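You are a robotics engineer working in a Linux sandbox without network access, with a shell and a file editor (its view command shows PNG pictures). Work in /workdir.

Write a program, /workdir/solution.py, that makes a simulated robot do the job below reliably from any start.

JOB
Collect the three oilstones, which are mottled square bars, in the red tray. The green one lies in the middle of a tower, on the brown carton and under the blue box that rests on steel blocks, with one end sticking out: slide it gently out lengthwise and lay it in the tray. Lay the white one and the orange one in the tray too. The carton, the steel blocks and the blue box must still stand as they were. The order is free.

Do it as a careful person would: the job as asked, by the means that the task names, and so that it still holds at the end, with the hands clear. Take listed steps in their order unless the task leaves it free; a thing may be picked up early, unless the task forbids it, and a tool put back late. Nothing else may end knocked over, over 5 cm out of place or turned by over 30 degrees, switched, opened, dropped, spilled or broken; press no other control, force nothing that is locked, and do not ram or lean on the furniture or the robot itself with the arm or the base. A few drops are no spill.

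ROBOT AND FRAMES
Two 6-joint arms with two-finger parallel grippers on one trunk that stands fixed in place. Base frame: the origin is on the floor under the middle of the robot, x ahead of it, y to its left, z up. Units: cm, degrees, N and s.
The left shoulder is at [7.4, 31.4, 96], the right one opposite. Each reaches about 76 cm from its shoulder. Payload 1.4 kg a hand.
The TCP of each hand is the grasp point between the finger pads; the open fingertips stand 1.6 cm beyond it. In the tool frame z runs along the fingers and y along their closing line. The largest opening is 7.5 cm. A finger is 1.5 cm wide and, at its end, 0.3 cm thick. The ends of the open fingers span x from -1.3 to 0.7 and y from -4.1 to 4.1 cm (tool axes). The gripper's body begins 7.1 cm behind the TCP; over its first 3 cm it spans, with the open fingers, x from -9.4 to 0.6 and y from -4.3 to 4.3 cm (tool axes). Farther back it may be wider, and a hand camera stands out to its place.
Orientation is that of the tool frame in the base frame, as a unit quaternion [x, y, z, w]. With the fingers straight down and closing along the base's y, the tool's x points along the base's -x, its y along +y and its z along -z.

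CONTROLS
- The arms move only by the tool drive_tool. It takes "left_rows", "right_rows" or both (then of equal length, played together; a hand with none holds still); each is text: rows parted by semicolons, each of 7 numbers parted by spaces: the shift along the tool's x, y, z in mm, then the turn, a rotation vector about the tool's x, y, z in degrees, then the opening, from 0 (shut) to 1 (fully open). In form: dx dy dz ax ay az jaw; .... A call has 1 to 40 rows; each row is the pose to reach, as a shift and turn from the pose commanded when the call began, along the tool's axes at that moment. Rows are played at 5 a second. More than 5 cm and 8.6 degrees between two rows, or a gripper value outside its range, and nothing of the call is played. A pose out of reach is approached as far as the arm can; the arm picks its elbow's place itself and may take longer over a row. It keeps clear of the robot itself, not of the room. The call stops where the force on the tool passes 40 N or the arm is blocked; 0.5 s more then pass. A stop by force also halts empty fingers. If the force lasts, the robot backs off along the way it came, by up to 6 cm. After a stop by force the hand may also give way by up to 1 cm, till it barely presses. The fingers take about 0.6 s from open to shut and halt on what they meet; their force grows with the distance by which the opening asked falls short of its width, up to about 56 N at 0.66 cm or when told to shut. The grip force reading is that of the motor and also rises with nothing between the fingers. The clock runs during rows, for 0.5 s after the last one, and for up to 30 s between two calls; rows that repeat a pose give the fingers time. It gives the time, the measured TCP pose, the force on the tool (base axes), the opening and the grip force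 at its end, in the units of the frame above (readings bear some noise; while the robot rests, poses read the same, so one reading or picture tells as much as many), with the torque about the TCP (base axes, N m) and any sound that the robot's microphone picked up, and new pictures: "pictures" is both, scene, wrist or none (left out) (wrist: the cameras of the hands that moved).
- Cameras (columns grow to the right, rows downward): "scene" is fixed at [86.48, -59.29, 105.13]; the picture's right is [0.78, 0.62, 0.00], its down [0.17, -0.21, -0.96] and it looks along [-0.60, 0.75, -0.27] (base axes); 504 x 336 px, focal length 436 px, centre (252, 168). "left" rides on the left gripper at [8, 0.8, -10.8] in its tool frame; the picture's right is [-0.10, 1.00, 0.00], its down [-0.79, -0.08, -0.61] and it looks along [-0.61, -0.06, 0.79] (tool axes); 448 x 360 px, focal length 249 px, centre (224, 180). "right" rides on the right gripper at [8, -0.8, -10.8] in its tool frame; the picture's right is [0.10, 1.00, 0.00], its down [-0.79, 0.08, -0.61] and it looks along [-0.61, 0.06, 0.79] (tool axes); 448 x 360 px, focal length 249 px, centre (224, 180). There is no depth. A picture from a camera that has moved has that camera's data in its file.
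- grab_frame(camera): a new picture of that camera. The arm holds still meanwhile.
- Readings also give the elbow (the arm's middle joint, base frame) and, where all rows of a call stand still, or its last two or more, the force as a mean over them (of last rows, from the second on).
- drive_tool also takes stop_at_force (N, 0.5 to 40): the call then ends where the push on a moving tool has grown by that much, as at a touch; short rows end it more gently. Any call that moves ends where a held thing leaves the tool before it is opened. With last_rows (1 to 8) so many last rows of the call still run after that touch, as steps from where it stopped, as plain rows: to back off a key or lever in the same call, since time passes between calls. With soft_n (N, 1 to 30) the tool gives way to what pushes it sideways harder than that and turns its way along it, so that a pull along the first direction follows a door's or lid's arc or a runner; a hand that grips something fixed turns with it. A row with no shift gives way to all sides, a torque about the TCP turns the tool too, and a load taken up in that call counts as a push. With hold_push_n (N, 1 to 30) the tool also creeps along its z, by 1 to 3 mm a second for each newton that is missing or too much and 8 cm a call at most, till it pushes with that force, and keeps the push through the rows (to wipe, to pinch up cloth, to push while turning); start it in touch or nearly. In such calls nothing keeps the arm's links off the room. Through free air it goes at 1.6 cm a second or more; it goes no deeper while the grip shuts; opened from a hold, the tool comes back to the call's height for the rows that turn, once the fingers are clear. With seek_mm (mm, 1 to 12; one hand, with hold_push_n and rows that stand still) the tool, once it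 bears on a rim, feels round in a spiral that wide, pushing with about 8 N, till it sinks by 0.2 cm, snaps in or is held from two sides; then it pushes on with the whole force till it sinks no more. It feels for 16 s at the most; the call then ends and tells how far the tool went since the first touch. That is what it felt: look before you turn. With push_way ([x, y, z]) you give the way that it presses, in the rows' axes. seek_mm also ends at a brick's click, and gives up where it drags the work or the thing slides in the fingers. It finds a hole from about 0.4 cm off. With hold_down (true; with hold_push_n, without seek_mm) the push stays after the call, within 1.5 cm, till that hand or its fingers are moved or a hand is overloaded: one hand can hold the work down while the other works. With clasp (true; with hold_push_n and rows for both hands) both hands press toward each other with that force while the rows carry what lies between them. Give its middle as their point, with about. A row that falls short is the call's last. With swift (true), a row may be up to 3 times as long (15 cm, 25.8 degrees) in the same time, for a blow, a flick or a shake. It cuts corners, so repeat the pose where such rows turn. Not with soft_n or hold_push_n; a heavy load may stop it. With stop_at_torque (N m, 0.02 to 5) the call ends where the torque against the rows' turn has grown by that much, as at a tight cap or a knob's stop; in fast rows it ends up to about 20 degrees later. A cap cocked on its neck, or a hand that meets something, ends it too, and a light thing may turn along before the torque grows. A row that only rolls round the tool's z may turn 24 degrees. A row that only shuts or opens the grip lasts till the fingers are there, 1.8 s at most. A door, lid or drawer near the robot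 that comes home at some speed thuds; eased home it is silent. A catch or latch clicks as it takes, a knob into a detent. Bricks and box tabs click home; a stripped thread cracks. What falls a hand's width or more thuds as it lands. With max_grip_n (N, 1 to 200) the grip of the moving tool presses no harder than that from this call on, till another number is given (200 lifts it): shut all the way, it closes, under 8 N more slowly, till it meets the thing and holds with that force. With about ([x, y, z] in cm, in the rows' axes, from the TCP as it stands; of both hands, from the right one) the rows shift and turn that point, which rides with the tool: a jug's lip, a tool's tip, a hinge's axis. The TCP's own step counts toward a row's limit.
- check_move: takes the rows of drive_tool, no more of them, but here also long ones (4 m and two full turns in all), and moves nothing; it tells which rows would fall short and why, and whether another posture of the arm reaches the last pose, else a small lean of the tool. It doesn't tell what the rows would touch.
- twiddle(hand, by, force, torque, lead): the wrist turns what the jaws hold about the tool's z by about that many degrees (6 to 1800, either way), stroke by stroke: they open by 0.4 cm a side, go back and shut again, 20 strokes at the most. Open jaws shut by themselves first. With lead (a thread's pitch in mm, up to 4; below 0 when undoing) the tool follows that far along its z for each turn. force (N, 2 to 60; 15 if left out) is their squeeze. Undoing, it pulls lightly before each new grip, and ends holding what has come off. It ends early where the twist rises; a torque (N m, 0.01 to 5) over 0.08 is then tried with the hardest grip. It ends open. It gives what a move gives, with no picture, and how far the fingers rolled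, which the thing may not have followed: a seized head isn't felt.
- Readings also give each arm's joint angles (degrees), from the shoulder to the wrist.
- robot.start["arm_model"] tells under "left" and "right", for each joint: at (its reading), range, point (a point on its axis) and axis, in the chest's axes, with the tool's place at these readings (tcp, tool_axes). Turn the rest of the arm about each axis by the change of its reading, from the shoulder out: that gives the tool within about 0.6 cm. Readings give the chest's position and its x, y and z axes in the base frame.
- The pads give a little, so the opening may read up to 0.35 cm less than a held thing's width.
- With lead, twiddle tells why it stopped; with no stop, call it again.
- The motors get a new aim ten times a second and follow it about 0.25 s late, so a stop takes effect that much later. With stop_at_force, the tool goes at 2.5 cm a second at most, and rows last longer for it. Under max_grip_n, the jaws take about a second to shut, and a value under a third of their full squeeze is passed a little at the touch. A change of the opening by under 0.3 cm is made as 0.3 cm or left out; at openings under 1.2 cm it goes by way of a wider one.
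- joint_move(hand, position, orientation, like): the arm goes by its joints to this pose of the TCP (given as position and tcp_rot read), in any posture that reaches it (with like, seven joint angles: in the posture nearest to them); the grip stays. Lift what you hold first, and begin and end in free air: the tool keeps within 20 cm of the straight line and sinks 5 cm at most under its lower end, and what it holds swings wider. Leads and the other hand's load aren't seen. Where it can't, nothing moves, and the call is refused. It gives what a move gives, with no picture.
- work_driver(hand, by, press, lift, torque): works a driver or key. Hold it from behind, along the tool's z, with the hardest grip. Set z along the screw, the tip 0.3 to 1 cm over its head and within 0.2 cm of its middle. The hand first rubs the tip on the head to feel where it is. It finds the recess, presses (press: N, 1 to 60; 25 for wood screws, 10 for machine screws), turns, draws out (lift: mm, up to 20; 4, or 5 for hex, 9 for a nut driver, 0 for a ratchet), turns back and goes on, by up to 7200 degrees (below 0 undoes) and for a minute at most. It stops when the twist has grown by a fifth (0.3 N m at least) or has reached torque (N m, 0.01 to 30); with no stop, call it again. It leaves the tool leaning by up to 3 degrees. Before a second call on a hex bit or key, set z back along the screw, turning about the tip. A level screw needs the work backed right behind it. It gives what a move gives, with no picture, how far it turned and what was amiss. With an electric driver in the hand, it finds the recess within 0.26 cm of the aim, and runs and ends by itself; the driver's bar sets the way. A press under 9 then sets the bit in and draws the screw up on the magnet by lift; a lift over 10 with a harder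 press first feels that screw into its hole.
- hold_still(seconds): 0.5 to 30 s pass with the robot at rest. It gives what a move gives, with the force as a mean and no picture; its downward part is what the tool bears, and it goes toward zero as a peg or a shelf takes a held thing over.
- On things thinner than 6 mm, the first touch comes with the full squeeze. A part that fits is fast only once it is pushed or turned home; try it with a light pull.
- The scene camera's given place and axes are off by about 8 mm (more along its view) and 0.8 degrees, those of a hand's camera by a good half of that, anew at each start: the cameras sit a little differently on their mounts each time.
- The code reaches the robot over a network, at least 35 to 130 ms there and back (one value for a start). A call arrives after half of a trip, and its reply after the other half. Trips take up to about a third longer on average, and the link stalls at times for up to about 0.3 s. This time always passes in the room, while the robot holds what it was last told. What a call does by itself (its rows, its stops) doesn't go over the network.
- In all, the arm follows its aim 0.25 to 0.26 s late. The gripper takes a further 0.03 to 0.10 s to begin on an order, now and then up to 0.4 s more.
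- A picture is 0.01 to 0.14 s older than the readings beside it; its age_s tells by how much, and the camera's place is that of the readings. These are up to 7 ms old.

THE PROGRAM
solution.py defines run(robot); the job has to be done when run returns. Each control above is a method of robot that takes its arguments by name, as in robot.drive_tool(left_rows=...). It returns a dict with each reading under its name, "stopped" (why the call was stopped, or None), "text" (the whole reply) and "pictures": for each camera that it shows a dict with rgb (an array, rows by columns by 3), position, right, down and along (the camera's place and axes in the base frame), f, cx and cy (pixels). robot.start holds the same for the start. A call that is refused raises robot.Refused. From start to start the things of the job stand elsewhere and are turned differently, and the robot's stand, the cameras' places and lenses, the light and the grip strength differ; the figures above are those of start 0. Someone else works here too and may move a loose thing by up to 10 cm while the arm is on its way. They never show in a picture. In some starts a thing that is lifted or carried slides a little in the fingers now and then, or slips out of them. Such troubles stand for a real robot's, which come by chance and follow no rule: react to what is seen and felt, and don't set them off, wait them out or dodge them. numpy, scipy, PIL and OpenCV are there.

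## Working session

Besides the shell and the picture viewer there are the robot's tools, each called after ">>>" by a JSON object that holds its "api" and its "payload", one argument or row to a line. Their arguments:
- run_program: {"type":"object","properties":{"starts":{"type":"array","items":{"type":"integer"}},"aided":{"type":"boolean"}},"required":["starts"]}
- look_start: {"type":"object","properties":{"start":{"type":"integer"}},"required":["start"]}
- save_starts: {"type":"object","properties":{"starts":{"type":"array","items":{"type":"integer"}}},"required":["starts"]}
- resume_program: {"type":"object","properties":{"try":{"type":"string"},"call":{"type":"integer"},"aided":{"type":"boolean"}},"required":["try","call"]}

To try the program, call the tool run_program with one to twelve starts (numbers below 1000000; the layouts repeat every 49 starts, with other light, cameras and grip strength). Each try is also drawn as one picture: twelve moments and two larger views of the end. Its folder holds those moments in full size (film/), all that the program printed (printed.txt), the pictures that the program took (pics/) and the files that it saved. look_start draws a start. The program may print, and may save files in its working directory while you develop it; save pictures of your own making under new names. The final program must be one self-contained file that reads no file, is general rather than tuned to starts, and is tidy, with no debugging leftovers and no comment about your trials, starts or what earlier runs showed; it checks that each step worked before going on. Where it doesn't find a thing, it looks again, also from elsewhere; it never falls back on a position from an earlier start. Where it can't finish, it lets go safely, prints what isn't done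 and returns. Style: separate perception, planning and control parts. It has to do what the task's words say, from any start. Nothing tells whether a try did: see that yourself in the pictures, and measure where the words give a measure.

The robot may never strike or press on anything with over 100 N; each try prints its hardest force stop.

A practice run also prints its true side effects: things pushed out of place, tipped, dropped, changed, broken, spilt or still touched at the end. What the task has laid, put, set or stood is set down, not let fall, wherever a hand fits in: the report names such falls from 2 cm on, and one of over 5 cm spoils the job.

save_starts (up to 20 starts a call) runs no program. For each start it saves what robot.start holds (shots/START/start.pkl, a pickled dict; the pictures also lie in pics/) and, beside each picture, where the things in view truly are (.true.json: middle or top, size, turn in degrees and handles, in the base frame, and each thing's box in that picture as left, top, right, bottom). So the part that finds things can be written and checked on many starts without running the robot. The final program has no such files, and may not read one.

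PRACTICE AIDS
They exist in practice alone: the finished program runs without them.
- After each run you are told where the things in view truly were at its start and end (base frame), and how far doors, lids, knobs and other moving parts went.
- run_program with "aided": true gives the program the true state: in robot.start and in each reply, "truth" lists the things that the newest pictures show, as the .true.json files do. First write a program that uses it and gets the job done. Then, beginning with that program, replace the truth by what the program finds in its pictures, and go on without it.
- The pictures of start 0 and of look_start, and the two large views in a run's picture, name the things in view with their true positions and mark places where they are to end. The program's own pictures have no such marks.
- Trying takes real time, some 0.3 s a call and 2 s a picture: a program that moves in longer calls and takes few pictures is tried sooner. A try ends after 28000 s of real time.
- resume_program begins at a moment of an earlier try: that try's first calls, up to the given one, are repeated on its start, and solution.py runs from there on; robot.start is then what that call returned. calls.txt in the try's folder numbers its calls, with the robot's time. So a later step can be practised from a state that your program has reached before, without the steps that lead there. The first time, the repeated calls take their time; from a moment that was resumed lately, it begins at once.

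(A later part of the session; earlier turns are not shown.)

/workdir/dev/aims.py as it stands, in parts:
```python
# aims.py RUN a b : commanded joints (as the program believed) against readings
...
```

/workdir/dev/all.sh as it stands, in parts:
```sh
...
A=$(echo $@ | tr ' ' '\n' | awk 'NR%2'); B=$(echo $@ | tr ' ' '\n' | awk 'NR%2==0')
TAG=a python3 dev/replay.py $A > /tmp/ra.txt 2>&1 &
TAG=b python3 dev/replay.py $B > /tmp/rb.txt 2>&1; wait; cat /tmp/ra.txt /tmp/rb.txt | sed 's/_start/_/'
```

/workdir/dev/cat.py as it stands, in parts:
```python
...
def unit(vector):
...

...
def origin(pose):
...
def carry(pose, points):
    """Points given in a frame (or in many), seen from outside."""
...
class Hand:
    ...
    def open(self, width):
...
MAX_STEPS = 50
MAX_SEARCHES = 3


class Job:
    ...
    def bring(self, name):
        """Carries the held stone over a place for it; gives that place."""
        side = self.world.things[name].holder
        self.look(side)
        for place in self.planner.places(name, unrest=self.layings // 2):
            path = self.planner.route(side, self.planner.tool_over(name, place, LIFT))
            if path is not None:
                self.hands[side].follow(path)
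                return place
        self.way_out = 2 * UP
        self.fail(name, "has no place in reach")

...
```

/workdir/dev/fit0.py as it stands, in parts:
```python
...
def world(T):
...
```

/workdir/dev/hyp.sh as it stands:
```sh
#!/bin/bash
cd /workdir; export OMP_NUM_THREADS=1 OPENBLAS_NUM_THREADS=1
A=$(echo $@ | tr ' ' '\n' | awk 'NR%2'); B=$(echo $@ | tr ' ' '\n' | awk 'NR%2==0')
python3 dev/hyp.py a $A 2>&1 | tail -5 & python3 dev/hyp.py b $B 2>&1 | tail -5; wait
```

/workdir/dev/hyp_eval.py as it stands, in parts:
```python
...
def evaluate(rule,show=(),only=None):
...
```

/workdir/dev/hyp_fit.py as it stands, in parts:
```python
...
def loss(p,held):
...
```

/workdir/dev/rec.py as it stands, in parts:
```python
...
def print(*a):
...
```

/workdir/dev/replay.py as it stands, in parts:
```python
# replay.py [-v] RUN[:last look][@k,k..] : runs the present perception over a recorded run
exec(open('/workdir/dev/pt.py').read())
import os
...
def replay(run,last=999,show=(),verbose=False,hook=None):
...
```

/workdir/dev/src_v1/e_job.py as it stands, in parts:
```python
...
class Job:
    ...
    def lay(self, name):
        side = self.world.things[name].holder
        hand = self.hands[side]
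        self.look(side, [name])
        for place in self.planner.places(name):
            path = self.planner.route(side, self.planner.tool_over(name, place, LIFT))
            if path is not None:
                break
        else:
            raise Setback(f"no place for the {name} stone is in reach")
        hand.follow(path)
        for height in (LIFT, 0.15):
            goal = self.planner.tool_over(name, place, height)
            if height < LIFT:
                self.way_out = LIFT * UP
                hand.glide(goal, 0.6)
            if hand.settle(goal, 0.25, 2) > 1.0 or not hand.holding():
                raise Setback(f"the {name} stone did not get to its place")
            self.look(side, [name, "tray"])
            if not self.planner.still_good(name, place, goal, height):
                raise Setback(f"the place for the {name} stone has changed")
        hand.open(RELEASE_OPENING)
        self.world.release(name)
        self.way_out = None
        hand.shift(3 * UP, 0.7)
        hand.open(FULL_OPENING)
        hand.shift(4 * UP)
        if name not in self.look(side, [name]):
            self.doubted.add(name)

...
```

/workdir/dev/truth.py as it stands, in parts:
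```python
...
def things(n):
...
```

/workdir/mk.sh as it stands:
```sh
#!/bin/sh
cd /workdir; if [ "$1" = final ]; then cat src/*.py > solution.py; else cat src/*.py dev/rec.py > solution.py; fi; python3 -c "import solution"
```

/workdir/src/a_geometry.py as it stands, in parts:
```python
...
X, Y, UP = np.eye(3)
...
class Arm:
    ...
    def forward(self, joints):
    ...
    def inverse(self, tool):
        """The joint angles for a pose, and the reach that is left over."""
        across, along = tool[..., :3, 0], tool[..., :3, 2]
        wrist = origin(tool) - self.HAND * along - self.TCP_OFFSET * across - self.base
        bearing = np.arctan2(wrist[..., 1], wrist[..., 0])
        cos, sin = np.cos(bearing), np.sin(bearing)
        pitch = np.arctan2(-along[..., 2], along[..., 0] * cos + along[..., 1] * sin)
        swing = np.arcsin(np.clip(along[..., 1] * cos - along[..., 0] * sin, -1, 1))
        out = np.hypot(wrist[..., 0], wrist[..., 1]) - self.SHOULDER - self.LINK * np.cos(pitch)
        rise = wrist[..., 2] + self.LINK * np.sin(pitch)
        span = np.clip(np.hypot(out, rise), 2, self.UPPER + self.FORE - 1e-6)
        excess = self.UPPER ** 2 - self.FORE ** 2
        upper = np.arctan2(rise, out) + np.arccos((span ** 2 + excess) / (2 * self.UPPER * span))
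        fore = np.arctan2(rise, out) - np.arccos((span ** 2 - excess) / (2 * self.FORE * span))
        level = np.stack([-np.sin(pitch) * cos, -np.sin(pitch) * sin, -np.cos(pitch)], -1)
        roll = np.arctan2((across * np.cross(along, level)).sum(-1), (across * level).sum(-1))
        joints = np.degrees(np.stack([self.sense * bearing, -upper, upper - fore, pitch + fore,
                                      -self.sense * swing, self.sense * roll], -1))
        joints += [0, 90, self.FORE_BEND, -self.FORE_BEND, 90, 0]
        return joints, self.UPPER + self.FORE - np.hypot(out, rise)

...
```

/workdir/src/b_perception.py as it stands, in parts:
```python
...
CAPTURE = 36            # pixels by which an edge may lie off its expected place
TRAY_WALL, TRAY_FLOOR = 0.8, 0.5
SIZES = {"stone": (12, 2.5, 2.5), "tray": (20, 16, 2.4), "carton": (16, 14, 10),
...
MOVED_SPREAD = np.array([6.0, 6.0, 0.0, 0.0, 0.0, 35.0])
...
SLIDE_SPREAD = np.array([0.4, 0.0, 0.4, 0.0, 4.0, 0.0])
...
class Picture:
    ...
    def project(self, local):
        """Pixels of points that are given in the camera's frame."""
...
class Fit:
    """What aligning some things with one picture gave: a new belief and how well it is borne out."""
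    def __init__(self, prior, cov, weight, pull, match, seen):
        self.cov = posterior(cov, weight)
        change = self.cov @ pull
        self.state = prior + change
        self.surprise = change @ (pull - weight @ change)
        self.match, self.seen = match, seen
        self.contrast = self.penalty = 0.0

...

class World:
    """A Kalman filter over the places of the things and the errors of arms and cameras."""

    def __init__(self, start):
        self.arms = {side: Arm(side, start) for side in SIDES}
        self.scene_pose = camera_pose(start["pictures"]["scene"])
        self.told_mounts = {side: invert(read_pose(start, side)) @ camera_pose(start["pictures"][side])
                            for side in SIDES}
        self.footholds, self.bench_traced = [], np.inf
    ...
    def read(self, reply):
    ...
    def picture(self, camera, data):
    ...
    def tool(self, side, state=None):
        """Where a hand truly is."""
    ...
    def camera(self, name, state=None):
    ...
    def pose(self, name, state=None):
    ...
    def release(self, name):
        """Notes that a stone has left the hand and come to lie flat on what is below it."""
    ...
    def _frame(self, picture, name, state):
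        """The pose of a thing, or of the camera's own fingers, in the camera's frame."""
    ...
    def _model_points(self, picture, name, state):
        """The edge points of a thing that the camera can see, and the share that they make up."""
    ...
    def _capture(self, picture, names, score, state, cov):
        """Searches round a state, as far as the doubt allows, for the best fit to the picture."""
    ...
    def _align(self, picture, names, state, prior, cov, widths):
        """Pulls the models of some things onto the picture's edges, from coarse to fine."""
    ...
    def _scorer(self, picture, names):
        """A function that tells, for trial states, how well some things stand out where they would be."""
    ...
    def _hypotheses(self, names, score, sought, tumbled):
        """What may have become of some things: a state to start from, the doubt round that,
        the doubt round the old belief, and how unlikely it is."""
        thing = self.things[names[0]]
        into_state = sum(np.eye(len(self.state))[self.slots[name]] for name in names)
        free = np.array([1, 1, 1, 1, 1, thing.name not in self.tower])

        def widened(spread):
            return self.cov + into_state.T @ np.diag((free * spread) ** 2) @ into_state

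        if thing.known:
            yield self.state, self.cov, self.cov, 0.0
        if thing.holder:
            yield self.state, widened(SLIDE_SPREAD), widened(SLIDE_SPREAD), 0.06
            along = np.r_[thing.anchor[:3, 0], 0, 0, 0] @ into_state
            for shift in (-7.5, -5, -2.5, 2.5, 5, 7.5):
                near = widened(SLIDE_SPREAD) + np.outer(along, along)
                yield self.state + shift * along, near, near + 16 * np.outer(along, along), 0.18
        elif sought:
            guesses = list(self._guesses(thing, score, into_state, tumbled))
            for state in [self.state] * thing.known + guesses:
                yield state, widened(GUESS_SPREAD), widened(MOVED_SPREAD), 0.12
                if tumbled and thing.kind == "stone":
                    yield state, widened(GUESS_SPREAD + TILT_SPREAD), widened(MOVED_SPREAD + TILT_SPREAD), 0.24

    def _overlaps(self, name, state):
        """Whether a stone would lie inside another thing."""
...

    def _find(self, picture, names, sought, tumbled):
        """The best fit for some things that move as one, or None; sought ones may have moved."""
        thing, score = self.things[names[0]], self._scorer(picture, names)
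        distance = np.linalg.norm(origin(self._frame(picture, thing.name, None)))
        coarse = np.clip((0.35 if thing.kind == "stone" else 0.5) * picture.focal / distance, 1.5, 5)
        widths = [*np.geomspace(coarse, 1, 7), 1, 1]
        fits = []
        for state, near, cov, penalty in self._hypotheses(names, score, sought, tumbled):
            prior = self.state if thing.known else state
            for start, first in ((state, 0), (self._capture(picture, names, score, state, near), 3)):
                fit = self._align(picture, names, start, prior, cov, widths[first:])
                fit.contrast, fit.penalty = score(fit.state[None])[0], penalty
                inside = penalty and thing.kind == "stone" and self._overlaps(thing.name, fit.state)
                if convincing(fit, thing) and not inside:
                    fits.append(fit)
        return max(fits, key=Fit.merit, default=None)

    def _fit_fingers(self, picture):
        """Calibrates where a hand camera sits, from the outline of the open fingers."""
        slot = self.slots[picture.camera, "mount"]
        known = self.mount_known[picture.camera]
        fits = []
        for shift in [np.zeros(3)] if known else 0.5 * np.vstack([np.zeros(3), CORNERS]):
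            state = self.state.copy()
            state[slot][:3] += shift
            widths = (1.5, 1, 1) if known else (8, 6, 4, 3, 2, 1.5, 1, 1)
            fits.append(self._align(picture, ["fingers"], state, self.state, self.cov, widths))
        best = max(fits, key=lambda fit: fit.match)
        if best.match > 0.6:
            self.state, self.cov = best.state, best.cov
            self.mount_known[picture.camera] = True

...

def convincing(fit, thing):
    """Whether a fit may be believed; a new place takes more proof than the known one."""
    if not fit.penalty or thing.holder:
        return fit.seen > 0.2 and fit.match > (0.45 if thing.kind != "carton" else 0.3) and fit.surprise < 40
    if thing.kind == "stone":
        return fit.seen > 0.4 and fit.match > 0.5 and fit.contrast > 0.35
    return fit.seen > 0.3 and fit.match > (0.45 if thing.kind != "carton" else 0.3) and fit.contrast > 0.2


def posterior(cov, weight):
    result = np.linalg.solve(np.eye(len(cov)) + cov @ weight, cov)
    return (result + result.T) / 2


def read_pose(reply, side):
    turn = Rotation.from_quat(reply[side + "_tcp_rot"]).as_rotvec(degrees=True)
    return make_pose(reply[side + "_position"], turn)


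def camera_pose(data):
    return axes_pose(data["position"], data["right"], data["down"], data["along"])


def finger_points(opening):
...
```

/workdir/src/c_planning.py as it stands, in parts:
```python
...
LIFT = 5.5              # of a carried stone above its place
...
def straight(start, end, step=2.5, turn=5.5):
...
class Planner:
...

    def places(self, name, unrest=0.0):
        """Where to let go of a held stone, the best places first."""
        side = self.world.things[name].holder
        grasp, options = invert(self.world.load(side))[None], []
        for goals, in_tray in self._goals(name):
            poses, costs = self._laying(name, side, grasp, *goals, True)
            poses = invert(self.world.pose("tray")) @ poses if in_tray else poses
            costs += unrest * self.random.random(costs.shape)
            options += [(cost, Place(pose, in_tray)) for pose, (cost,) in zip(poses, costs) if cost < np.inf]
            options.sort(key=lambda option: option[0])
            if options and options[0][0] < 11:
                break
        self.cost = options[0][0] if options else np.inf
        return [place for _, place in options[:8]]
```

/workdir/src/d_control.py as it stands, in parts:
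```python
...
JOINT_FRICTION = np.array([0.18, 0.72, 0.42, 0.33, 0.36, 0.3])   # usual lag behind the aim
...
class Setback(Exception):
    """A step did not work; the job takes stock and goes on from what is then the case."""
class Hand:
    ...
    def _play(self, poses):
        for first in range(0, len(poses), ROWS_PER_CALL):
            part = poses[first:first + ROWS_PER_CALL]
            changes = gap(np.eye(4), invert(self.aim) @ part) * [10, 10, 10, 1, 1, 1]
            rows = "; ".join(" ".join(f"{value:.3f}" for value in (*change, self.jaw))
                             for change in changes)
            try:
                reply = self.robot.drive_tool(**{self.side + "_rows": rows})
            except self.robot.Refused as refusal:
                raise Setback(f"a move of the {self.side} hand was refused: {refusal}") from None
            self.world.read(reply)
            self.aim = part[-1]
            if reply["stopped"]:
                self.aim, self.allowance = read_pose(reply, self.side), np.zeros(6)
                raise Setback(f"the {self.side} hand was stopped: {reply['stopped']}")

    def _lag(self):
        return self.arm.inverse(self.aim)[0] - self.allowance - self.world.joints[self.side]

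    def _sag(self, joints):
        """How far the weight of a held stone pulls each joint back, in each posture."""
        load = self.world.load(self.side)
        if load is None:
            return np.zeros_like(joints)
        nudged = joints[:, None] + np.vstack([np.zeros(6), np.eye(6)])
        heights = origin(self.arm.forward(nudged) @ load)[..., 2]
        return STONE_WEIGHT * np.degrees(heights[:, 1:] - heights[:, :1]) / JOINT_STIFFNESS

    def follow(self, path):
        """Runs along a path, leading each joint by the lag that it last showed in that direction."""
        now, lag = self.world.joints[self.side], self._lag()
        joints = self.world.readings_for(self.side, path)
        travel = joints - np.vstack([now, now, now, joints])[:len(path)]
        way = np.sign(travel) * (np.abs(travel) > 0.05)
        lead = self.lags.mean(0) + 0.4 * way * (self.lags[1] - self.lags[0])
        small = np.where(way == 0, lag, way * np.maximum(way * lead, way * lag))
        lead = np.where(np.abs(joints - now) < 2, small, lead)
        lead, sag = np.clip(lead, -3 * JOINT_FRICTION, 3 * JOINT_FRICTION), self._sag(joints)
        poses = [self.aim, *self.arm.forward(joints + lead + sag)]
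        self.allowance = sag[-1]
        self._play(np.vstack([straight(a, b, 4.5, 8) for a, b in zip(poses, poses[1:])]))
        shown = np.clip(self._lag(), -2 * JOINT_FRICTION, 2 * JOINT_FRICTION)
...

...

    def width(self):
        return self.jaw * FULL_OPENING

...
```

```bash
cd /workdir && cat > dev/hyp2.py <<'E'
exec(open('dev/hyp_fit.py').read().split("\nif __name__")[0])
def make(p):
    def rule(rows,held):
        best,top=None,-9
        for f in rows:
            steep=min(max((f.elev-5)/20,0),1); moved=f.penalty>.1
            ok=f.match>p['base']+p['mv']*moved+p['g']*(1-steep) and f.surprise<40
            if held: ok=ok and f.seen>p['hs']
            else: ok=ok and f.seen>(.4 if moved else .2) and (not moved or (f.contrast>p['c']*steep and not f.inside))
            if not ok: continue
            m=(f.match-p['m0']+p['wc']*steep*f.contrast*(not held))*np.sqrt(f.seen**p['a']*f.length/150)-f.surprise/200-f.penalty*p['kp']
            if m>top: best,top=f,m
        return best
    return rule
p=dict(base=.45,mv=.05,g=.2,hs=.05,c=.33,m0=.42,wc=0,a=1,kp=.4)
print(loss(p,False),loss(p,True))
for k,vs in dict(base=(.42,.48,.52),mv=(0,.1,.15),g=(.1,.15,.25),hs=(0,.1,.2),c=(.25,.4),m0=(.3,.36,.48),wc=(.2,.5,1),a=(0,.5,2),kp=(0,.2,.7,1)).items():
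    print(k,[(v,round(loss(p|{k:v},False)),round(loss(p|{k:v},True))) for v in vs])
evaluate(make(p),[('stay','wrongmove'),('fake','wrongstay')])
E
python3 dev/hyp2.py
```

```text
56.30000000000001 30.200000000000024
base [(0.42, 58, 30), (0.48, 56, 27), (0.52, 61, 25)]
mv [(0, 54, 31), (0.1, 60, 32), (0.15, 63, 34)]
g [(0.1, 59, 36), (0.15, 59, 31), (0.25, 53, 30)]
hs [(0, 56, 30), (0.1, 56, 30), (0.2, 56, 43)]
c [(0.25, 56, 30), (0.4, 57, 30)]
m0 [(0.3, 57, 39), (0.36, 56, 33), (0.48, 56, 26)]
wc [(0.2, 58, 30), (0.5, 58, 30), (1, 60, 30)]
a [(0, 57, 24), (0.5, 56, 23), (2, 55, 35)]
kp [(0, 54, 62), (0.2, 55, 39), (0.7, 56, 33), (1, 57, 49)]
2_22 11 w fake wrongstay | p0.00 m0.69 c0.14 s0.7 u1 L73 d6.0/0 el5 eo1.0 | best right p0.18 m0.86 c0.17 s0.4 u2 L77 d0.1/0 el7 eo1.0
2_22 20 o fake wrongstay | p0.00 m0.91 c-0.28 s0.5 u0 L26 d5.2/0 el2 eo1.0 | best right None
2_22 41 g stay wrongmove | p0.18 m0.90 c0.30 s0.4 u1 L66 d3.5/2 el1 eo1.0 | best right p0.00 m0.77 c0.30 s0.2 u0 L48 d0.0/0 el2 eo1.0
2_4 12 w stay wrongmove | p0.18 m0.88 c0.28 s0.2 u2 L110 d1.2/4 el14 eo0.9 | best right p0.06 m0.94 c0.22 s0.2 u0 L28 d0.1/1 el13 eo1.0
2_4 14 w fake wrongstay | p0.06 m0.63 c0.08 s0.4 u5 L57 d4.1/8 el17 eo1.0 | best right p0.18 m0.56 c0.33 s0.4 u1 L139 d0.3/2 el20 eo0.9
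2_5 35 g fake wrongstay | p0.06 m0.49 c0.11 s0.4 u1 L69 d3.7/1 el22 eo0.9 | best right p0.18 m0.55 c0.37 s0.4 u2 L119 d0.7/3 el28 eo0.9
2_12 25 g fake wrongstay | p0.00 m0.80 c0.38 s0.5 u1 L314 d3.2/0 el-3 eo0.4 | best right p0.18 m0.87 c0.31 s0.5 u1 L309 d0.2/1 el-4 eo0.2
2_26 25 o fake wrongstay | p0.00 m0.70 c0.17 s0.5 u0 L52 d5.2/0 el4 eo1.0 | best right p0.18 m0.88 c0.15 s0.4 u1 L62 d0.3/0 el5 eo1.0
2_44 40 g fake wrongstay | p0.06 m0.80 c0.14 s0.4 u0 L55 d5.8/1 el7 eo1.0 | best right p0.18 m0.64 c0.30 s0.2 u2 L27 d0.9/0 el10 eo1.0
3_13 31 g fake wrongstay | p0.00 m0.75 c0.38 s1.0 u6 L102 d6.7/3 el5 eo1.0 | best right None
3_26 14 w fake wrongstay | p0.00 m0.83 c0.00 s0.4 u5 L64 d4.3/1 el5 eo1.0 | best right p0.18 m0.91 c0.00 s0.1 u1 L40 d0.7/2 el6 eo1.0
3_7 10 w fake wrongstay | p0.00 m0.65 c0.19 s0.6 u2 L70 d5.9/2 el5 eo1.0 | best right p0.18 m0.88 c0.50 s0.4 u2 L62 d0.3/1 el7 eo1.0
('held', 'fake') {'right': 131, 'none': 6, 'wrongstay': 9, 'wrongmove': 12}
('held', 'moved') {'none': 6, 'right': 7}
('held', 'stay') {'right': 153, 'none': 3, 'wrongmove': 2}
('lying', 'fake') {'right': 230, 'wrongmove': 13, 'none': 126, 'wrongstay': 1}
('lying', 'moved') {'right': 21, 'none': 8, 'wrongstay': 2, 'wrongmove': 1}
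('lying', 'stay') {'right': 224, 'none': 4}
```

```bash
cd /workdir && python3 - <<'E'
p='src/b_perception.py'; s=open(p).read()
old=s[s.index("        self.contrast = self.penalty = 0.0"):s.index("class World:")]
new='''        self.contrast = self.penalty = self.outline = self.steep = 0.0


'''
s=s.replace(old,new)
old=s[s.index("    def _find(self"):s.index("    def _fit_fingers")]
new='''    def _aspect(self, picture, name, state):
        """How many pixels of a thing's outline are in view, and how steeply (0 to 1) it is seen."""
        points, _, edges, outline, _ = self._model_points(picture, name, state)[0]
        pixels = picture.project(carry(self._frame(picture, name, state), points[outline]))
        length = np.linalg.norm(np.diff(pixels, axis=0), axis=1) @ (np.diff(edges[outline]) == 0)
        ray = unit(origin(self.camera(picture.camera)) - origin(self.pose(name, state)))
        return length, np.interp(np.degrees(np.arcsin(ray[2])), GRAZING, (0, 1))

    def _find(self, picture, names, sought, tumbled):
        """The best fit for some things that move as one, or None; sought ones may have moved."""
        thing, score = self.things[names[0]], self._scorer(picture, names)
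        distance = np.linalg.norm(origin(self._frame(picture, thing.name, None)))
        coarse = np.clip((0.35 if thing.kind == "stone" else 0.5) * picture.focal / distance, 1.5, 5)
        widths = [*np.geomspace(coarse, 1, 7), 1, 1]
        fits = []
        for state, near, cov, penalty in self._hypotheses(names, score, sought, tumbled):
            if penalty >= MOVED and any(fit.match > SURE and fit.penalty < MOVED for fit in fits):
                break
            prior = self.state if thing.known else state
            for start, first in ((state, 0), (self._capture(picture, names, score, state, near), 3)):
                fit = self._align(picture, names, start, prior, cov, widths[first:])
                fit.contrast, fit.penalty = score(fit.state[None])[0], penalty
                fit.outline, fit.steep = self._aspect(picture, thing.name, fit.state)
                inside = penalty and thing.kind == "stone" and self._overlaps(thing.name, fit.state)
                if convincing(fit, thing) and not inside:
                    fits.append(fit)
        return max(fits, key=lambda fit: merit(fit, thing), default=None)

'''
s=s.replace(old,new)
old=s[s.index("def convincing"):s.index("def posterior")]
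new='''def convincing(fit, thing):
    """Whether a fit may be believed; a new place or a grazing view takes more proof."""
    needed = {"stone": 0.67 - 0.22 * fit.steep, "tray": 0.45, "carton": 0.3}[thing.kind]
    if fit.match < needed:
        return False
    if thing.holder or not fit.penalty:
        return fit.seen > (0.05 if thing.holder else 0.2) and fit.surprise < 40
    if thing.kind == "stone":
        return fit.seen > 0.4 and fit.match > 0.5 and fit.contrast > 0.35 * fit.steep
    return fit.seen > 0.3 and fit.contrast > 0.2


def merit(fit, thing):
    """How well a fit is borne out, to choose between several."""
    if thing.kind == "stone":
        contrast = 0 if thing.holder else 0.3 * fit.steep * fit.contrast
        proof = (fit.match - 0.45 + contrast) * np.sqrt(fit.outline) / 6
    else:
        proof = (fit.match - 0.35 + fit.contrast) * np.sqrt(fit.seen)
    return proof - fit.surprise / 200 - fit.penalty


'''
s=s.replace(old,new)
s=s.replace("widened(SLIDE_SPREAD), 0.06","widened(SLIDE_SPREAD), SLID").replace("np.outer(along, along), 0.18","np.outer(along, along), TUMBLED").replace("widened(MOVED_SPREAD), 0.12","widened(MOVED_SPREAD), MOVED").replace("TILT_SPREAD), 0.24","TILT_SPREAD), TUMBLED")
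s=s.replace("TRAY_WALL, TRAY_FLOOR =","""SURE = 0.76             # the share of matching edges that leaves no doubt
GRAZING = (5, 25)       # angles of view between which a stone's place gets clear
SLID, MOVED, TUMBLED = 0.06, 0.12, 0.24    # how unlikely it is that a thing did so
TRAY_WALL, TRAY_FLOOR =""")
open(p,'w').write(s)
for p in ('dev/rec.py','dev/pt.py','dev/replay.py'):
    s=open(p).read(); s=s.replace("key=Fit.merit","key=lambda f:merit(f,w.things[names[0]])"); open(p,'w').write(s)
E
export OMP_NUM_THREADS=1 OPENBLAS_NUM_THREADS=1; python3 dev/look.py 013_start10 16 20 26 31 39 44 47 48 49; dev/all.sh $(ls runs | grep -E '^01[23]' | grep -vE 'start(7|10|45)$' | sed 's/$/:45/') 013_start7:22 013_start45:30 013_start10:16 | cut -c1-230
```

```text
16 o d0.2/0.3 e(1.0 0.6 -0.2 1) | o 0.88/-0.05/0.8/3
20 o d0.3/0.5 e(0.8 0.8 -0.3 1) | o 0.82/-0.03/1.0/8
26 o d0.3/0.3 e(1.0 0.6 -0.3 1) | o 0.86/-0.05/0.8/6
31 o d0.1/0.2 e(0.8 0.6 -0.3 1) | o 0.89/-0.03/0.8/1
39 o d0.1/0.2 e(0.9 0.7 -0.3 1) | o 0.90/0.03/0.8/2
44 o d0.1/0.3 e(0.9 0.8 -0.3 0) | o 0.90/0.03/0.8/2
47  | !o+ 0.65/0.00/0.5/6
48  | !o 0.52/0.15/0.4/1
49 t d0.7/0.6 e(1.0 1.1 -0.4 -0); w d0.7/0.6 e(1.1 0.9 -0.3 0) | t 0.67/0.43/0.6/14 w 0.52/0.29/0.9/2 !o+ 0.61/-0.02/0.4/1
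012_0 42s B38/44 n74 su2.7 MISS c24 (other 1) JUMP c5:1.7/1 o12:1.5/1 ERR 
012_22 58s B51/44 n124 su2.0 MISS  (other 2) JUMP c5:1.3/1 t5:1.3/1 w5:1.3/1 w18:1.4/1 g34:2.4/2 ERR 
012_4 57s B48/44 n114 su2.1 MISS  (other 0) JUMP c7:1.3/1 w*11:0.3/5 ERR 
012_5 52s B43/44 n92 su1.9 MISS  (other 0) JUMP c7:1.4/0 w7:3.2/1 w8:3.1/1 ERR 
013_13 48s B40/44 n74 su1.8 MISS  (other 0) JUMP w7:3.3/1 w8:5.1/0 ERR 
013_26 49s B61/44 n77 su1.8 MISS  (other 0) JUMP c5:1.3/1 w5:1.5/1 w10:6.6/22 ERR 
013_30 49s B50/44 n66 su2.2 MISS w8 g28 (other 0) JUMP c7:1.4/1 ERR 
013_45 45s B38/44 n83 su1.9 MISS  (other 1) JUMP w10:1.6/7 w14:3.3/4 w15:5.0/1 ERR 
012_12 31s B39/44 n71 su2.4 MISS  (other 1) JUMP  ERR 
012_26 58s B61/44 n68 su3.0 MISS  (other 30) JUMP w*14:5.1/7 w17:1.5/1 o28:16.5/0 ERR w*14 w17 o*27
012_44 45s B50/44 n90 su1.5 MISS  (other 1) JUMP w10:0.8/31 ERR 
012_6 57s B43/44 n99 su2.6 MISS c28 (other 8) JUMP w11:2.9/17 w13:2.0/0 w*16:0.6/6 w18:2.2/1 ERR 
013_16 41s B38/44 n56 su2.6 MISS c5 c21 (other 2) JUMP  ERR 
013_28 39s B50/44 n63 su1.9 MISS  (other 0) JUMP w7:3.4/1 w8:5.4/0 ERR 
013_7 31s B45/44 n60 su2.6 MISS c22 (other 1) JUMP c15:1.4/1 ERR 
013_10 26s B44/44 n37 su2.6 MISS  (other 1) JUMP c5:1.7/1 w5:1.3/1 w7:6.7/2 ERR 
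```

```bash
cd /workdir && export OMP_NUM_THREADS=1 OPENBLAS_NUM_THREADS=1; python3 dev/moves.py 013_start13 5 30;  python3 dev/moves.py 013_start28 5 26; python3 dev/replay.py 013_start13@7,8 013_start28@7,8 012_start5@7,8 013_start45@13,14,15 012_start26@14,17,28 | cut -c1-200
```

```text
18 72s driv lstone [ 43.4  11.3  72.2 115. ]
19 0s grab lstone [ 43.5   9.7  72.2 115. ]
20 77s driv lstone [ 43.7   5.8  72.2 115. ]
18 76s driv lstone [68.2 20.4 72.2  7. ]
19 0s grab lstone [68.4 21.1 72.3  7. ]
20 80s driv lstone [69.2 24.2 72.2  7. ]
7 l t d0.6/0.4 e(0.0 0.3 -0.3 0); w d3.3/0.9 e(-0.9 1.1 -0.2 1); o d0.7/0.5 e(0.2 -0.2 -0.2 -0) | t 0.55/0.48/0.8/2 w+ 0.73/0.71/1.0/2 o 0.82/0.12/0.9/0
8 l t d0.2/0.2 e(0.0 0.2 -0.3 0); w d5.1/0.3 e(-0.8 -0.1 -0.2 1); o d0.2/0.2 e(0.2 -0.2 -0.2 -0) | t 0.59/0.52/0.7/1 w+ 0.74/0.66/1.0/1 o 0.81/0.09/0.9/0
7 l c d0.6/0.1 e(1.0 0.6 -0.4 -0); t d0.6/0.1 e(0.6 -0.0 -0.4 -0); w d3.4/1.1 e(0.3 -1.7 -0.4 0) | c 0.57/0.29/0.4/6 t 0.76/0.00/0.2/1 w+ 0.82/0.78/1.0/0
8 l c d0.1/0.0 e(1.0 0.6 -0.4 -0); w d5.4/0.4 e(0.8 0.5 -0.3 -0) | c 0.72/0.24/0.3/0 w+ 0.88/0.62/0.9/1
7 r c d1.4/0.4 e(0.3 1.1 -0.1 -0); t d1.3/0.4 e(0.3 0.4 -0.1 0); w d3.2/1.4 e(0.8 1.8 -0.1 0) | c 0.39/0.26/0.4/18 t 0.78/0.56/0.5/5 w+ 0.77/0.42/0.8/0
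8 r c d0.2/0.2 e(0.3 1.1 -0.1 -0); t d0.2/0.2 e(0.3 0.4 -0.1 0); w d3.1/1.1 e(0.5 0.6 -0.1 -1) | c 0.30/0.33/0.4/2 t 0.64/0.56/0.5/2 w+ 0.85/0.67/1.0/0
13 l c d0.1/0.2 e(-0.7 0.8 -0.0 1); t d0.1/0.2 e(0.0 0.5 -0.0 1); w d0.3/0.9 e(-0.5 0.3 0.1 1); o d0.2/0.2 e(0.2 0.3 0.0 2) | c 0.77/0.12/0.3/0 t 0.73/0.52/0.6/0 w+ 0.84/0.37/1.0/2 o 0.89/0.01/0.7/1
14 l c d0.2/0.4 e(-0.7 0.8 -0.0 1); t d0.4/0.4 e(0.1 0.5 -0.0 1); w d3.3/4.1 e(-0.7 0.6 0.0 2); o d0.5/0.4 e(0.2 0.2 0.0 2) | c 0.64/0.19/0.6/1 t 0.77/0.71/0.7/1 w+ 0.63/0.60/1.0/0 o 0.68/0.30/0.8/0
15 l c d0.2/0.2 e(-0.7 0.8 0.1 1); t d0.2/0.2 e(0.1 0.5 0.0 1); w d5.0/1.4 e(-0.4 0.6 -0.0 -0); o d0.3/0.2 e(0.2 0.2 0.1 2) | c 0.55/0.24/0.8/1 t 0.78/0.58/0.8/1 w+ 0.72/0.48/0.9/1 o 0.94/0.04/0.7/2
14 r c d0.4/0.5 e(0.6 0.1 -0.0 0); t d0.4/0.5 e(0.5 -0.3 -0.1 1); w* d5.1/6.6 e(-6.4 -9.6 -0.2 -12) | c 0.42/0.24/0.7/0 t 0.51/0.43/0.8/6 w+ 0.77/-0.12/0.9/3 !o 0.01/0.06/0.4/0
17 r t d0.0/0.2 e(0.7 -0.8 -0.1 0); w d1.5/1.4 e(42.2 -6.8 -0.6 0) | t 0.77/0.78/0.7/1 w 0.87/0.16/1.0/5
28 l t d0.2/0.4 e(0.6 -0.7 -0.2 0); o d16.5/0.3 e(1.3 -1.0 -0.5 -1) | t 0.71/0.59/0.7/5 !w 0.43/-0.02/1.0/1 o+ 0.71/0.30/0.9/8
```

View /workdir/dev/v.png

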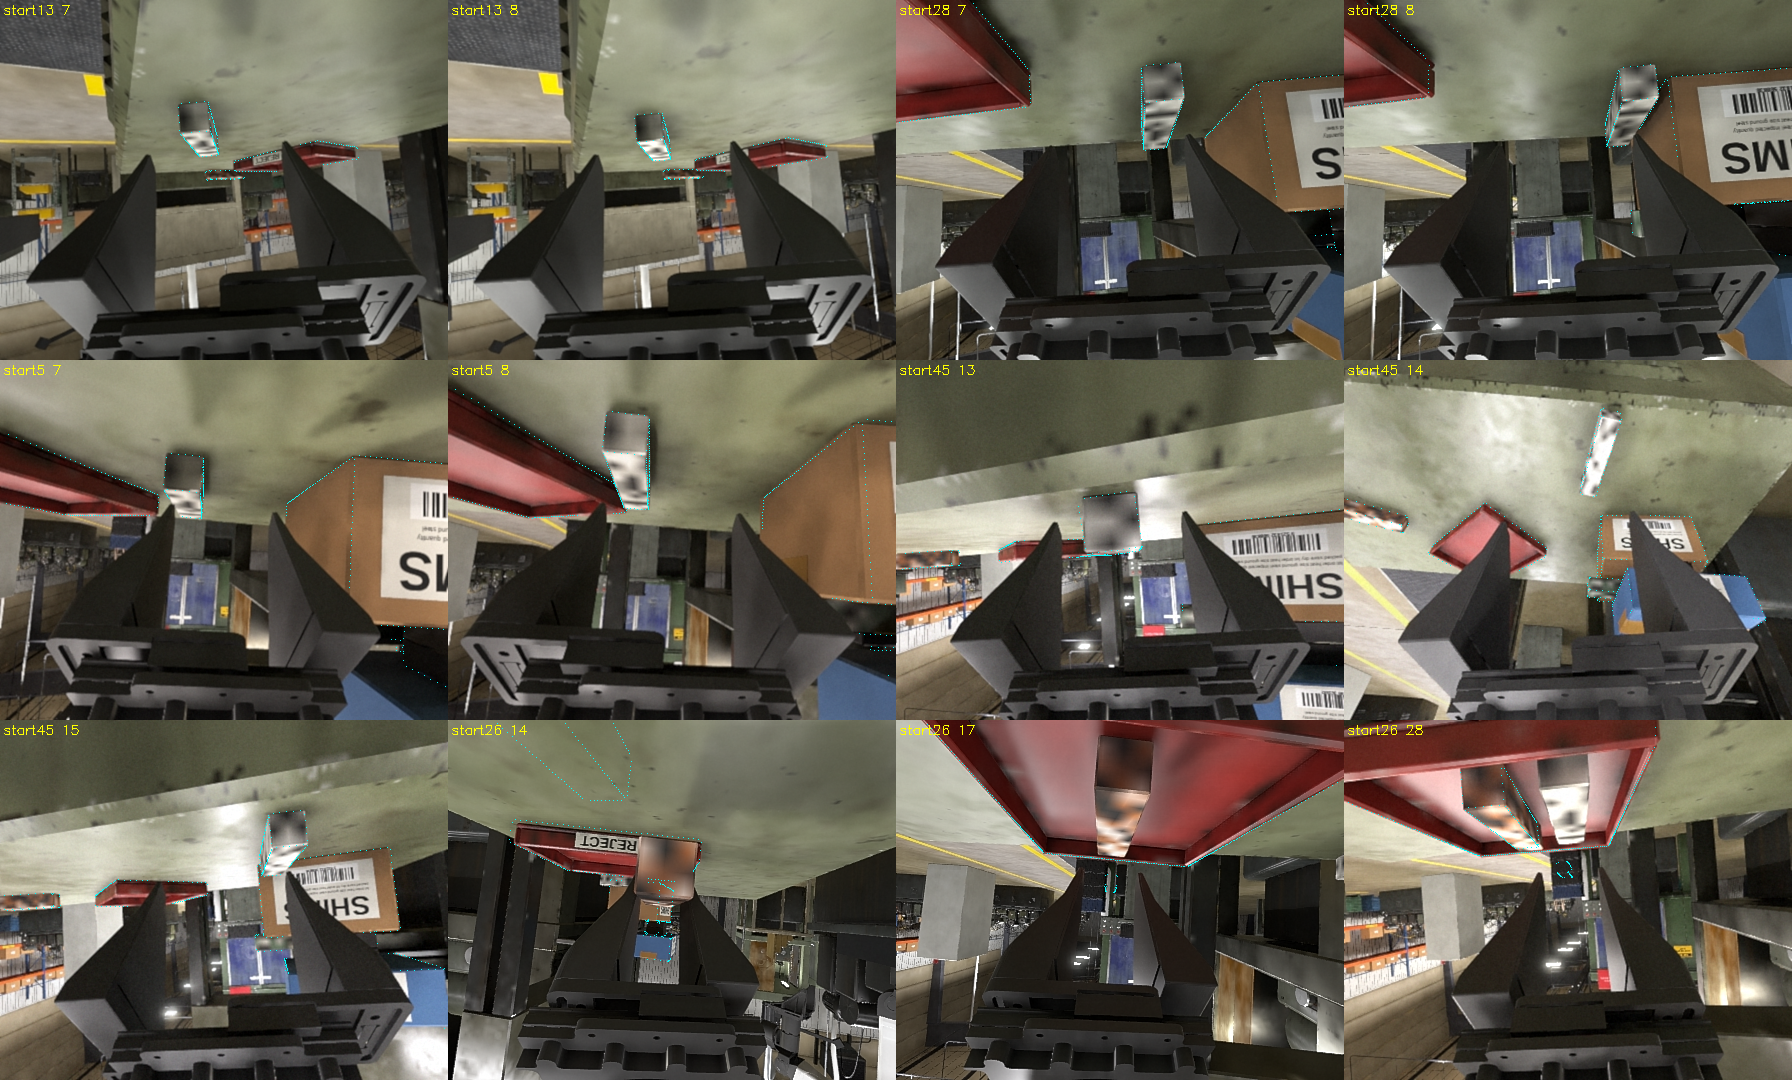

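```bash
cd /workdir && dev/n 013_start10 240 372 150 | grep -v settle | cut -c1-150 | grep -vE 'PLACES' | tail -42; python3 dev/aims.py 013_start10 355 363
```

```text
248: SETBACK the orange stone did not get to its place
250: LOOK#66 l 1s t d0.2/0.3; w d0.2/0.3; o* d0.0/0.0 | t 0.60/0.52/0.6/3 w 0.60/0.34/0.7/1 o 0.51/-0.15/0.3/0
253: LOOK#67 l 1s t d0.4/0.3; w d0.4/0.3; o* d0.0/0.0 | t 0.60/0.39/0.7/8 w 0.81/0.09/0.9/0 o 0.64/-0.03/0.3/0
257: SETBACK the orange stone did not get to its place
259: LOOK#68 l 1s t d0.2/0.2; w d0.2/0.2; o* d0.0/0.0 | t 0.57/0.36/0.6/4 w 0.79/0.06/0.8/1 o 0.54/0.01/0.3/0
261: LOOK#69 l 1s t d0.3/0.2; w d0.3/0.2; o* d0.0/0.0 | t 0.45/0.40/0.7/10 w 0.60/0.12/0.9/1 o 0.50/-0.06/0.3/0
267: SETBACK the orange stone did not get to its place
269: LOOK#70 l 1s t d0.2/0.1; w d0.2/0.1; o* d0.2/0.5 | t 0.58/0.45/0.5/1 w 0.73/0.13/0.8/1 o+ 0.64/-0.00/0.3/0
272: LOOK#71 l 1s w d0.2/0.2; o* d0.0/0.1 | !t 0.44/0.33/0.6/3 w 0.85/0.20/0.8/3 o 0.51/-0.08/0.3/0
273: LOOK#72 s 0s b d0.2/0.1; t d0.2/0.1; w d0.2/0.1 | c 0.34/0.05/1.0/0 t 0.76/0.57/1.0/0 w 0.93/0.47/0.6/0
277: SETBACK the orange stone did not get to its place
279: LOOK#73 l 1s t d0.1/0.1; w d0.1/0.1; o* d0.0/0.0 | t 0.50/0.39/0.5/0 w 0.78/0.19/0.7/0 o 0.57/-0.06/0.3/0
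283: LOOK#74 l 1s t d0.2/0.0; w d0.2/0.0; o* d0.0/0.0 | t 0.59/0.35/0.8/3 w 0.81/0.13/0.9/0 o 0.74/-0.11/0.3/0
289: SETBACK the orange stone did not get to its place
292: LOOK#75 l 1s t d0.1/0.1; w d0.1/0.1; o* d0.0/0.0 | t 0.59/0.50/0.6/0 w 0.69/0.18/0.9/0 o 0.62/-0.05/0.3/0
294: LOOK#76 l 1s t d0.3/0.2; w d0.3/0.2; o* d0.0/0.0 | t 0.53/0.46/0.7/11 w 0.83/0.07/0.9/0 o 0.72/-0.10/0.3/0
299: SETBACK the orange stone did not get to its place
301: LOOK#77 l 1s t d0.1/0.1; w d0.1/0.1 | t 0.59/0.43/0.6/1 w 0.77/0.08/0.8/1 !o+ 0.41/-0.04/0.3/0
304: LOOK#78 l 1s t d0.2/0.1; w d0.2/0.1 | t 0.60/0.39/0.7/5 w 0.80/0.06/0.9/0 !o+ 0.30/0.14/0.3/5
308: SETBACK the orange stone did not get to its place
310: LOOK#79 l 1s t d0.1/0.1; w d0.1/0.1 | t 0.57/0.38/0.6/1 w 0.80/0.09/0.8/0 !o 0.40/-0.06/0.3/0
312: LOOK#80 l 1s w d0.2/0.3; o* d0.0/0.0 | !t 0.42/0.23/0.6/5 w 0.79/0.14/0.8/3 o 0.47/-0.14/0.3/0
313: LOOK#81 s 1s t d0.1/0.0; w d0.1/0.0 | !c 0.22/0.05/0.9/0 t 0.76/0.54/1.0/0 w 0.93/0.48/0.6/0
317: SETBACK the orange stone did not get to its place
319: LOOK#82 l 1s t d0.4/0.3; w d0.4/0.3; o* d0.2/0.5 | t 0.45/0.53/0.5/8 w 0.59/0.19/0.6/0 o+ 0.49/-0.12/0.3/0
322: LOOK#83 l 1s w d0.2/0.2; o* d0.0/0.1 | !t 0.44/0.33/0.6/1 w 0.78/0.17/0.8/2 o 0.51/-0.13/0.3/0
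323: LOOK#84 s 1s t d0.1/0.0; w d0.1/0.0 | !c 0.26/0.06/0.9/0 t 0.76/0.56/1.0/0 w 0.93/0.49/0.6/0
327: SETBACK the orange stone did not get to its place
331: LOOK#85 l 1s t d0.2/0.3; w d0.2/0.3; o* d0.0/0.2 | t 0.46/0.44/0.5/2 w 0.78/0.18/0.7/1 o+ 0.50/-0.09/0.3/0
334: LOOK#86 l 1s t d0.1/0.1; w d0.1/0.2 | t 0.59/0.42/0.7/0 w 0.78/0.05/0.9/2 !o 0.41/0.15/0.2/5
338: SETBACK the orange stone did not get to its place
340: LOOK#87 l 1s t d0.2/0.2; w d0.2/0.2 | t 0.55/0.40/0.6/3 w 0.85/0.09/0.8/0 !o 0.41/0.22/0.3/7
342: LOOK#88 l 1s t d0.2/0.1; w d0.2/0.1 | t 0.61/0.38/0.7/2 w 0.48/0.16/0.9/0 !o 0.18/0.20/0.2/9
346: SETBACK the orange stone did not get to its place
349: LOOK#89 l 1s t d0.2/0.3; w d0.2/0.3; o* d0.0/0.0 | t 0.63/0.57/0.6/3 w 0.74/0.21/0.7/0 o 0.52/-0.03/0.3/0
351: LOOK#90 l 1s t d0.1/0.2; w d0.1/0.2; o* d1.5/14.1 | t 0.60/0.41/0.8/2 w 0.76/0.03/0.9/1 o+ 0.48/0.16/0.3/5
357: SETBACK the orange stone did not get to its place
360: LOOK#91 l 1s o* d0.2/0.2 | !t 0.01/0.08/0.7/0 !w 0.30/-0.02/0.8/12 o 0.56/0.20/0.3/0
361: SETBACK the left hand was stopped: stopped in row 13 (left hand): the arm was blocked; the commanded pose is now the measured one
362: LOOK#92 l 1s t d0.4/0.5; o* d0.1/0.1 | t 0.52/0.52/0.6/5 o 0.53/0.28/0.3/0
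366: LOOK#93 l 1s t d0.3/0.4; o* d0.9/9.0 | t 0.46/0.51/0.6/9 o+ 0.62/0.17/0.3/5
372: SETBACK the orange stone did not get to its place
355 l 1 jaw0.00 [21.8 89.5 14.7 37.8 90.1  3.9] reach 0.00/0.00 lag [ 0.1  1.9 -0.4  3.  -0.5  0.1] [-0.7  1.3  1. ] 
356 l 1 jaw0.00 [21.5 90.5 13.8 39.  90.   3.5] reach -0.00/-0.00 lag [ 0.1  3.4  0.   4.5 -0.7 -0.2] [-2.2  1.2  7.2] 
357 l 1 jaw0.00 [21.8 90.7 13.8 39.2 89.8  3.4] reach -0.00/-0.00 lag [ 0.5  4.  -3.4  5.5 -0.7 -0.1] [-3.9  2.7  5.7] 
358 l 1 jaw0.00 [21.8 88.1 15.3 33.1 89.8  3.4] reach 0.00/0.00 lag [ 0.3 -1.6  1.5 -3.  -0.2 -0. ] [ 0.7 -1.1  1.3] 
359 l 1 jaw0.00 [21.2 84.8 17.3 32.7 90.6  3.9] reach 0.02/0.02 lag [-0.2 -4.   3.5 -3.1  0.2  0.3] [-1.1 -0.7 -2.7] 
361 l 13 jaw0.00 [40.1 45.6 83.2 23.3 97.3 19.1] reach 9.19/0.18 lag [  5.7 -29.4  57.7 -29.9   2.3   3.4] [-0.1 -1.  -0.9] stopped in row 13 (left hand): the arm was blocked; the commanded pose is now the measured one
363 l 10 jaw0.00 [ 27.4  37.4  98.3  20.6 104.1  37. ] reach 13.41/0.88 lag [ -6.5 -39.   74.5 -33.8   9.1  20.5] [-8.4  6.1 -7.5]  far as the arm can: row 1 (row 1: joint 3 at its end (1 is at the shoulder); short by 1.0 cm and 2.0 degrees)
```

View /workdir/runs/013_start10/film.png

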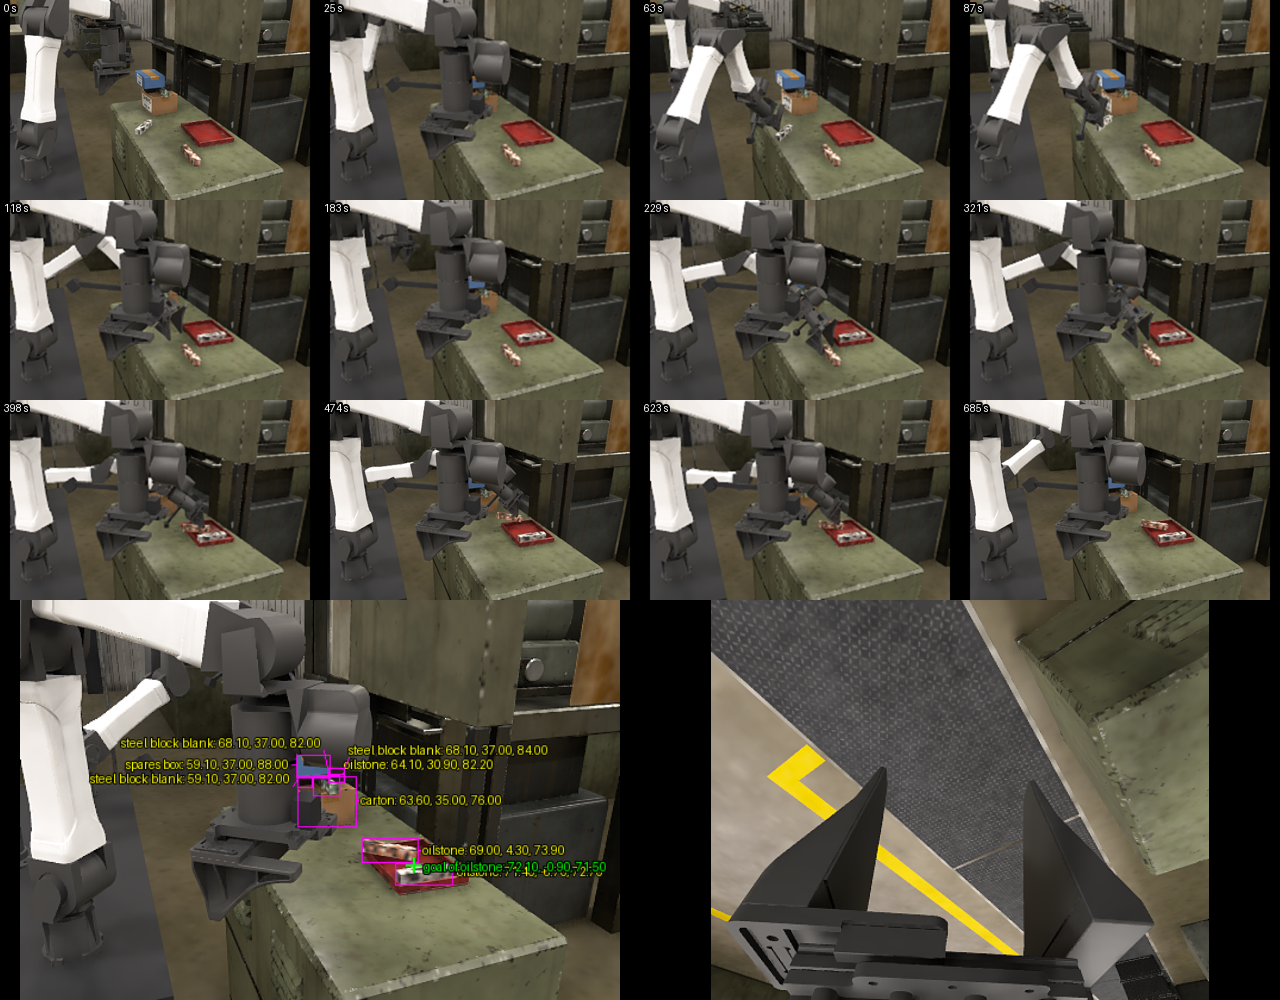

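```bash
cd /workdir && python3 - <<'E'
def edit(p,*pairs):
    s=open(p).read()
    for a,b in pairs:
        assert s.count(a)==1,(p,a,s.count(a)); s=s.replace(a,b)
    open(p,'w').write(s)
edit('src/a_geometry.py',("self.UPPER + self.FORE - 1e-6)","self.UPPER + self.FORE - 0.1)"),
 ('"""The joint angles for a pose, and the reach that is left over."""','"""The joint angles for a pose, with the elbow never quite straight, and the reach left over."""'))
edit('src/d_control.py',
('''                raise Setback(f"the {self.side} hand was stopped: {reply['stopped']}")
''','''                raise Setback(f"the {self.side} hand was stopped: {reply['stopped']}")
            if "out of reach" in reply["text"]:
                self._aim_afresh(reply)
                raise Setback(f"the {self.side} hand fell short")

    def _aim_afresh(self, reply):
        """Makes the present pose the commanded one, which is unknown after a row that fell short."""
        self.aim, self.allowance = read_pose(reply, self.side), np.zeros(6)
        with suppress(self.robot.Refused):
            self.world.read(self.robot.joint_move(
                hand=self.side, position=list(reply[self.side + "_position"]),
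                orientation=list(reply[self.side + "_tcp_rot"]),
                like=list(reply[self.side + "_joint angles"])))
'''),
('''        poses = [self.aim, *self.arm.forward(joints + lead + sag)]
''','''        low, high = self.arm.limits.T
        poses = [self.aim, *self.arm.forward(np.clip(joints + lead + sag, low + 0.3, high - 0.3))]
'''),
('''    def width(self):''','''    def relax(self):
        """Neither presses nor bears any more, so that a held stone comes to rest by its weight."""
        lead = np.clip(self._lag(), -JOINT_FRICTION, JOINT_FRICTION)
        self.allowance = np.zeros(6)
        self._play(straight(self.aim, self.arm.forward(self.world.joints[self.side] + lead), 1))

    def width(self):'''))
edit('src/e_job.py',
('''        self.world.release(name)
        self.way_out = LIFT * UP
        hand.follow(self.world.tool(hand.side)[None])
        hand.open(''','''        hand.relax()
        self.world.release(name)
        self.way_out = LIFT * UP
        hand.open('''),
("self.planner.places(name, unrest=self.layings // 2):","self.planner.places(name, self.layings // 2, regrasp=self.layings > MAX_LAYINGS):"),
("MAX_SEARCHES = 3\n","MAX_SEARCHES = 3\nMAX_LAYINGS = 3     # tries at the tray before a stone is set down and taken anew\n"))
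edit('src/c_planning.py',
('''    def places(self, name, unrest=0.0):
        """Where to let go of a held stone, the best places first."""''','''    def places(self, name, unrest=0.0, regrasp=False):
        """Where to let go of a held stone, the best places first; for a regrasp, on the bench."""'''),
('''            costs += unrest * self.random.random(costs.shape)
''','''            costs += unrest * self.random.random(costs.shape) + 50 * (regrasp and in_tray)
'''))
E
sed -n '/def lay(self/,/def let_go/p' src/e_job.py; ./mk.sh
```

```text
    def lay(self, name):
        side = self.world.things[name].holder
        hand = self.hands[side]
        self.layings += 1
        place = self.bring(name)
        over = self.planner.tool_over(name, place, LIFT)
        hand.settle(over, 0.5, 2)
        if "tray" not in self.look(side) and place.in_tray:
            self.look("scene", ["tray"])
        if self.layings < 5 and not self.planner.still_good(name, place, over):
            raise Setback(f"the place for the {name} stone has changed")
        hand.settle(self.planner.tool_over(name, place, LIFT), 0.3, 2)
        self.way_out, goal = LIFT * UP, self.planner.tool_over(name, place, 0.15)
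        hand.glide(goal, 0.6)
        if hand.settle(goal, 0.3, 3) > min(0.8 + 0.2 * self.layings, 2) or not hand.holding():
            self.fail(name, "did not get to its place")
        self.let_go(name)
        if name not in self.look(side, [name]) and not place.in_tray:
            self.doubted.add(name)

    def let_go(self, name):
```

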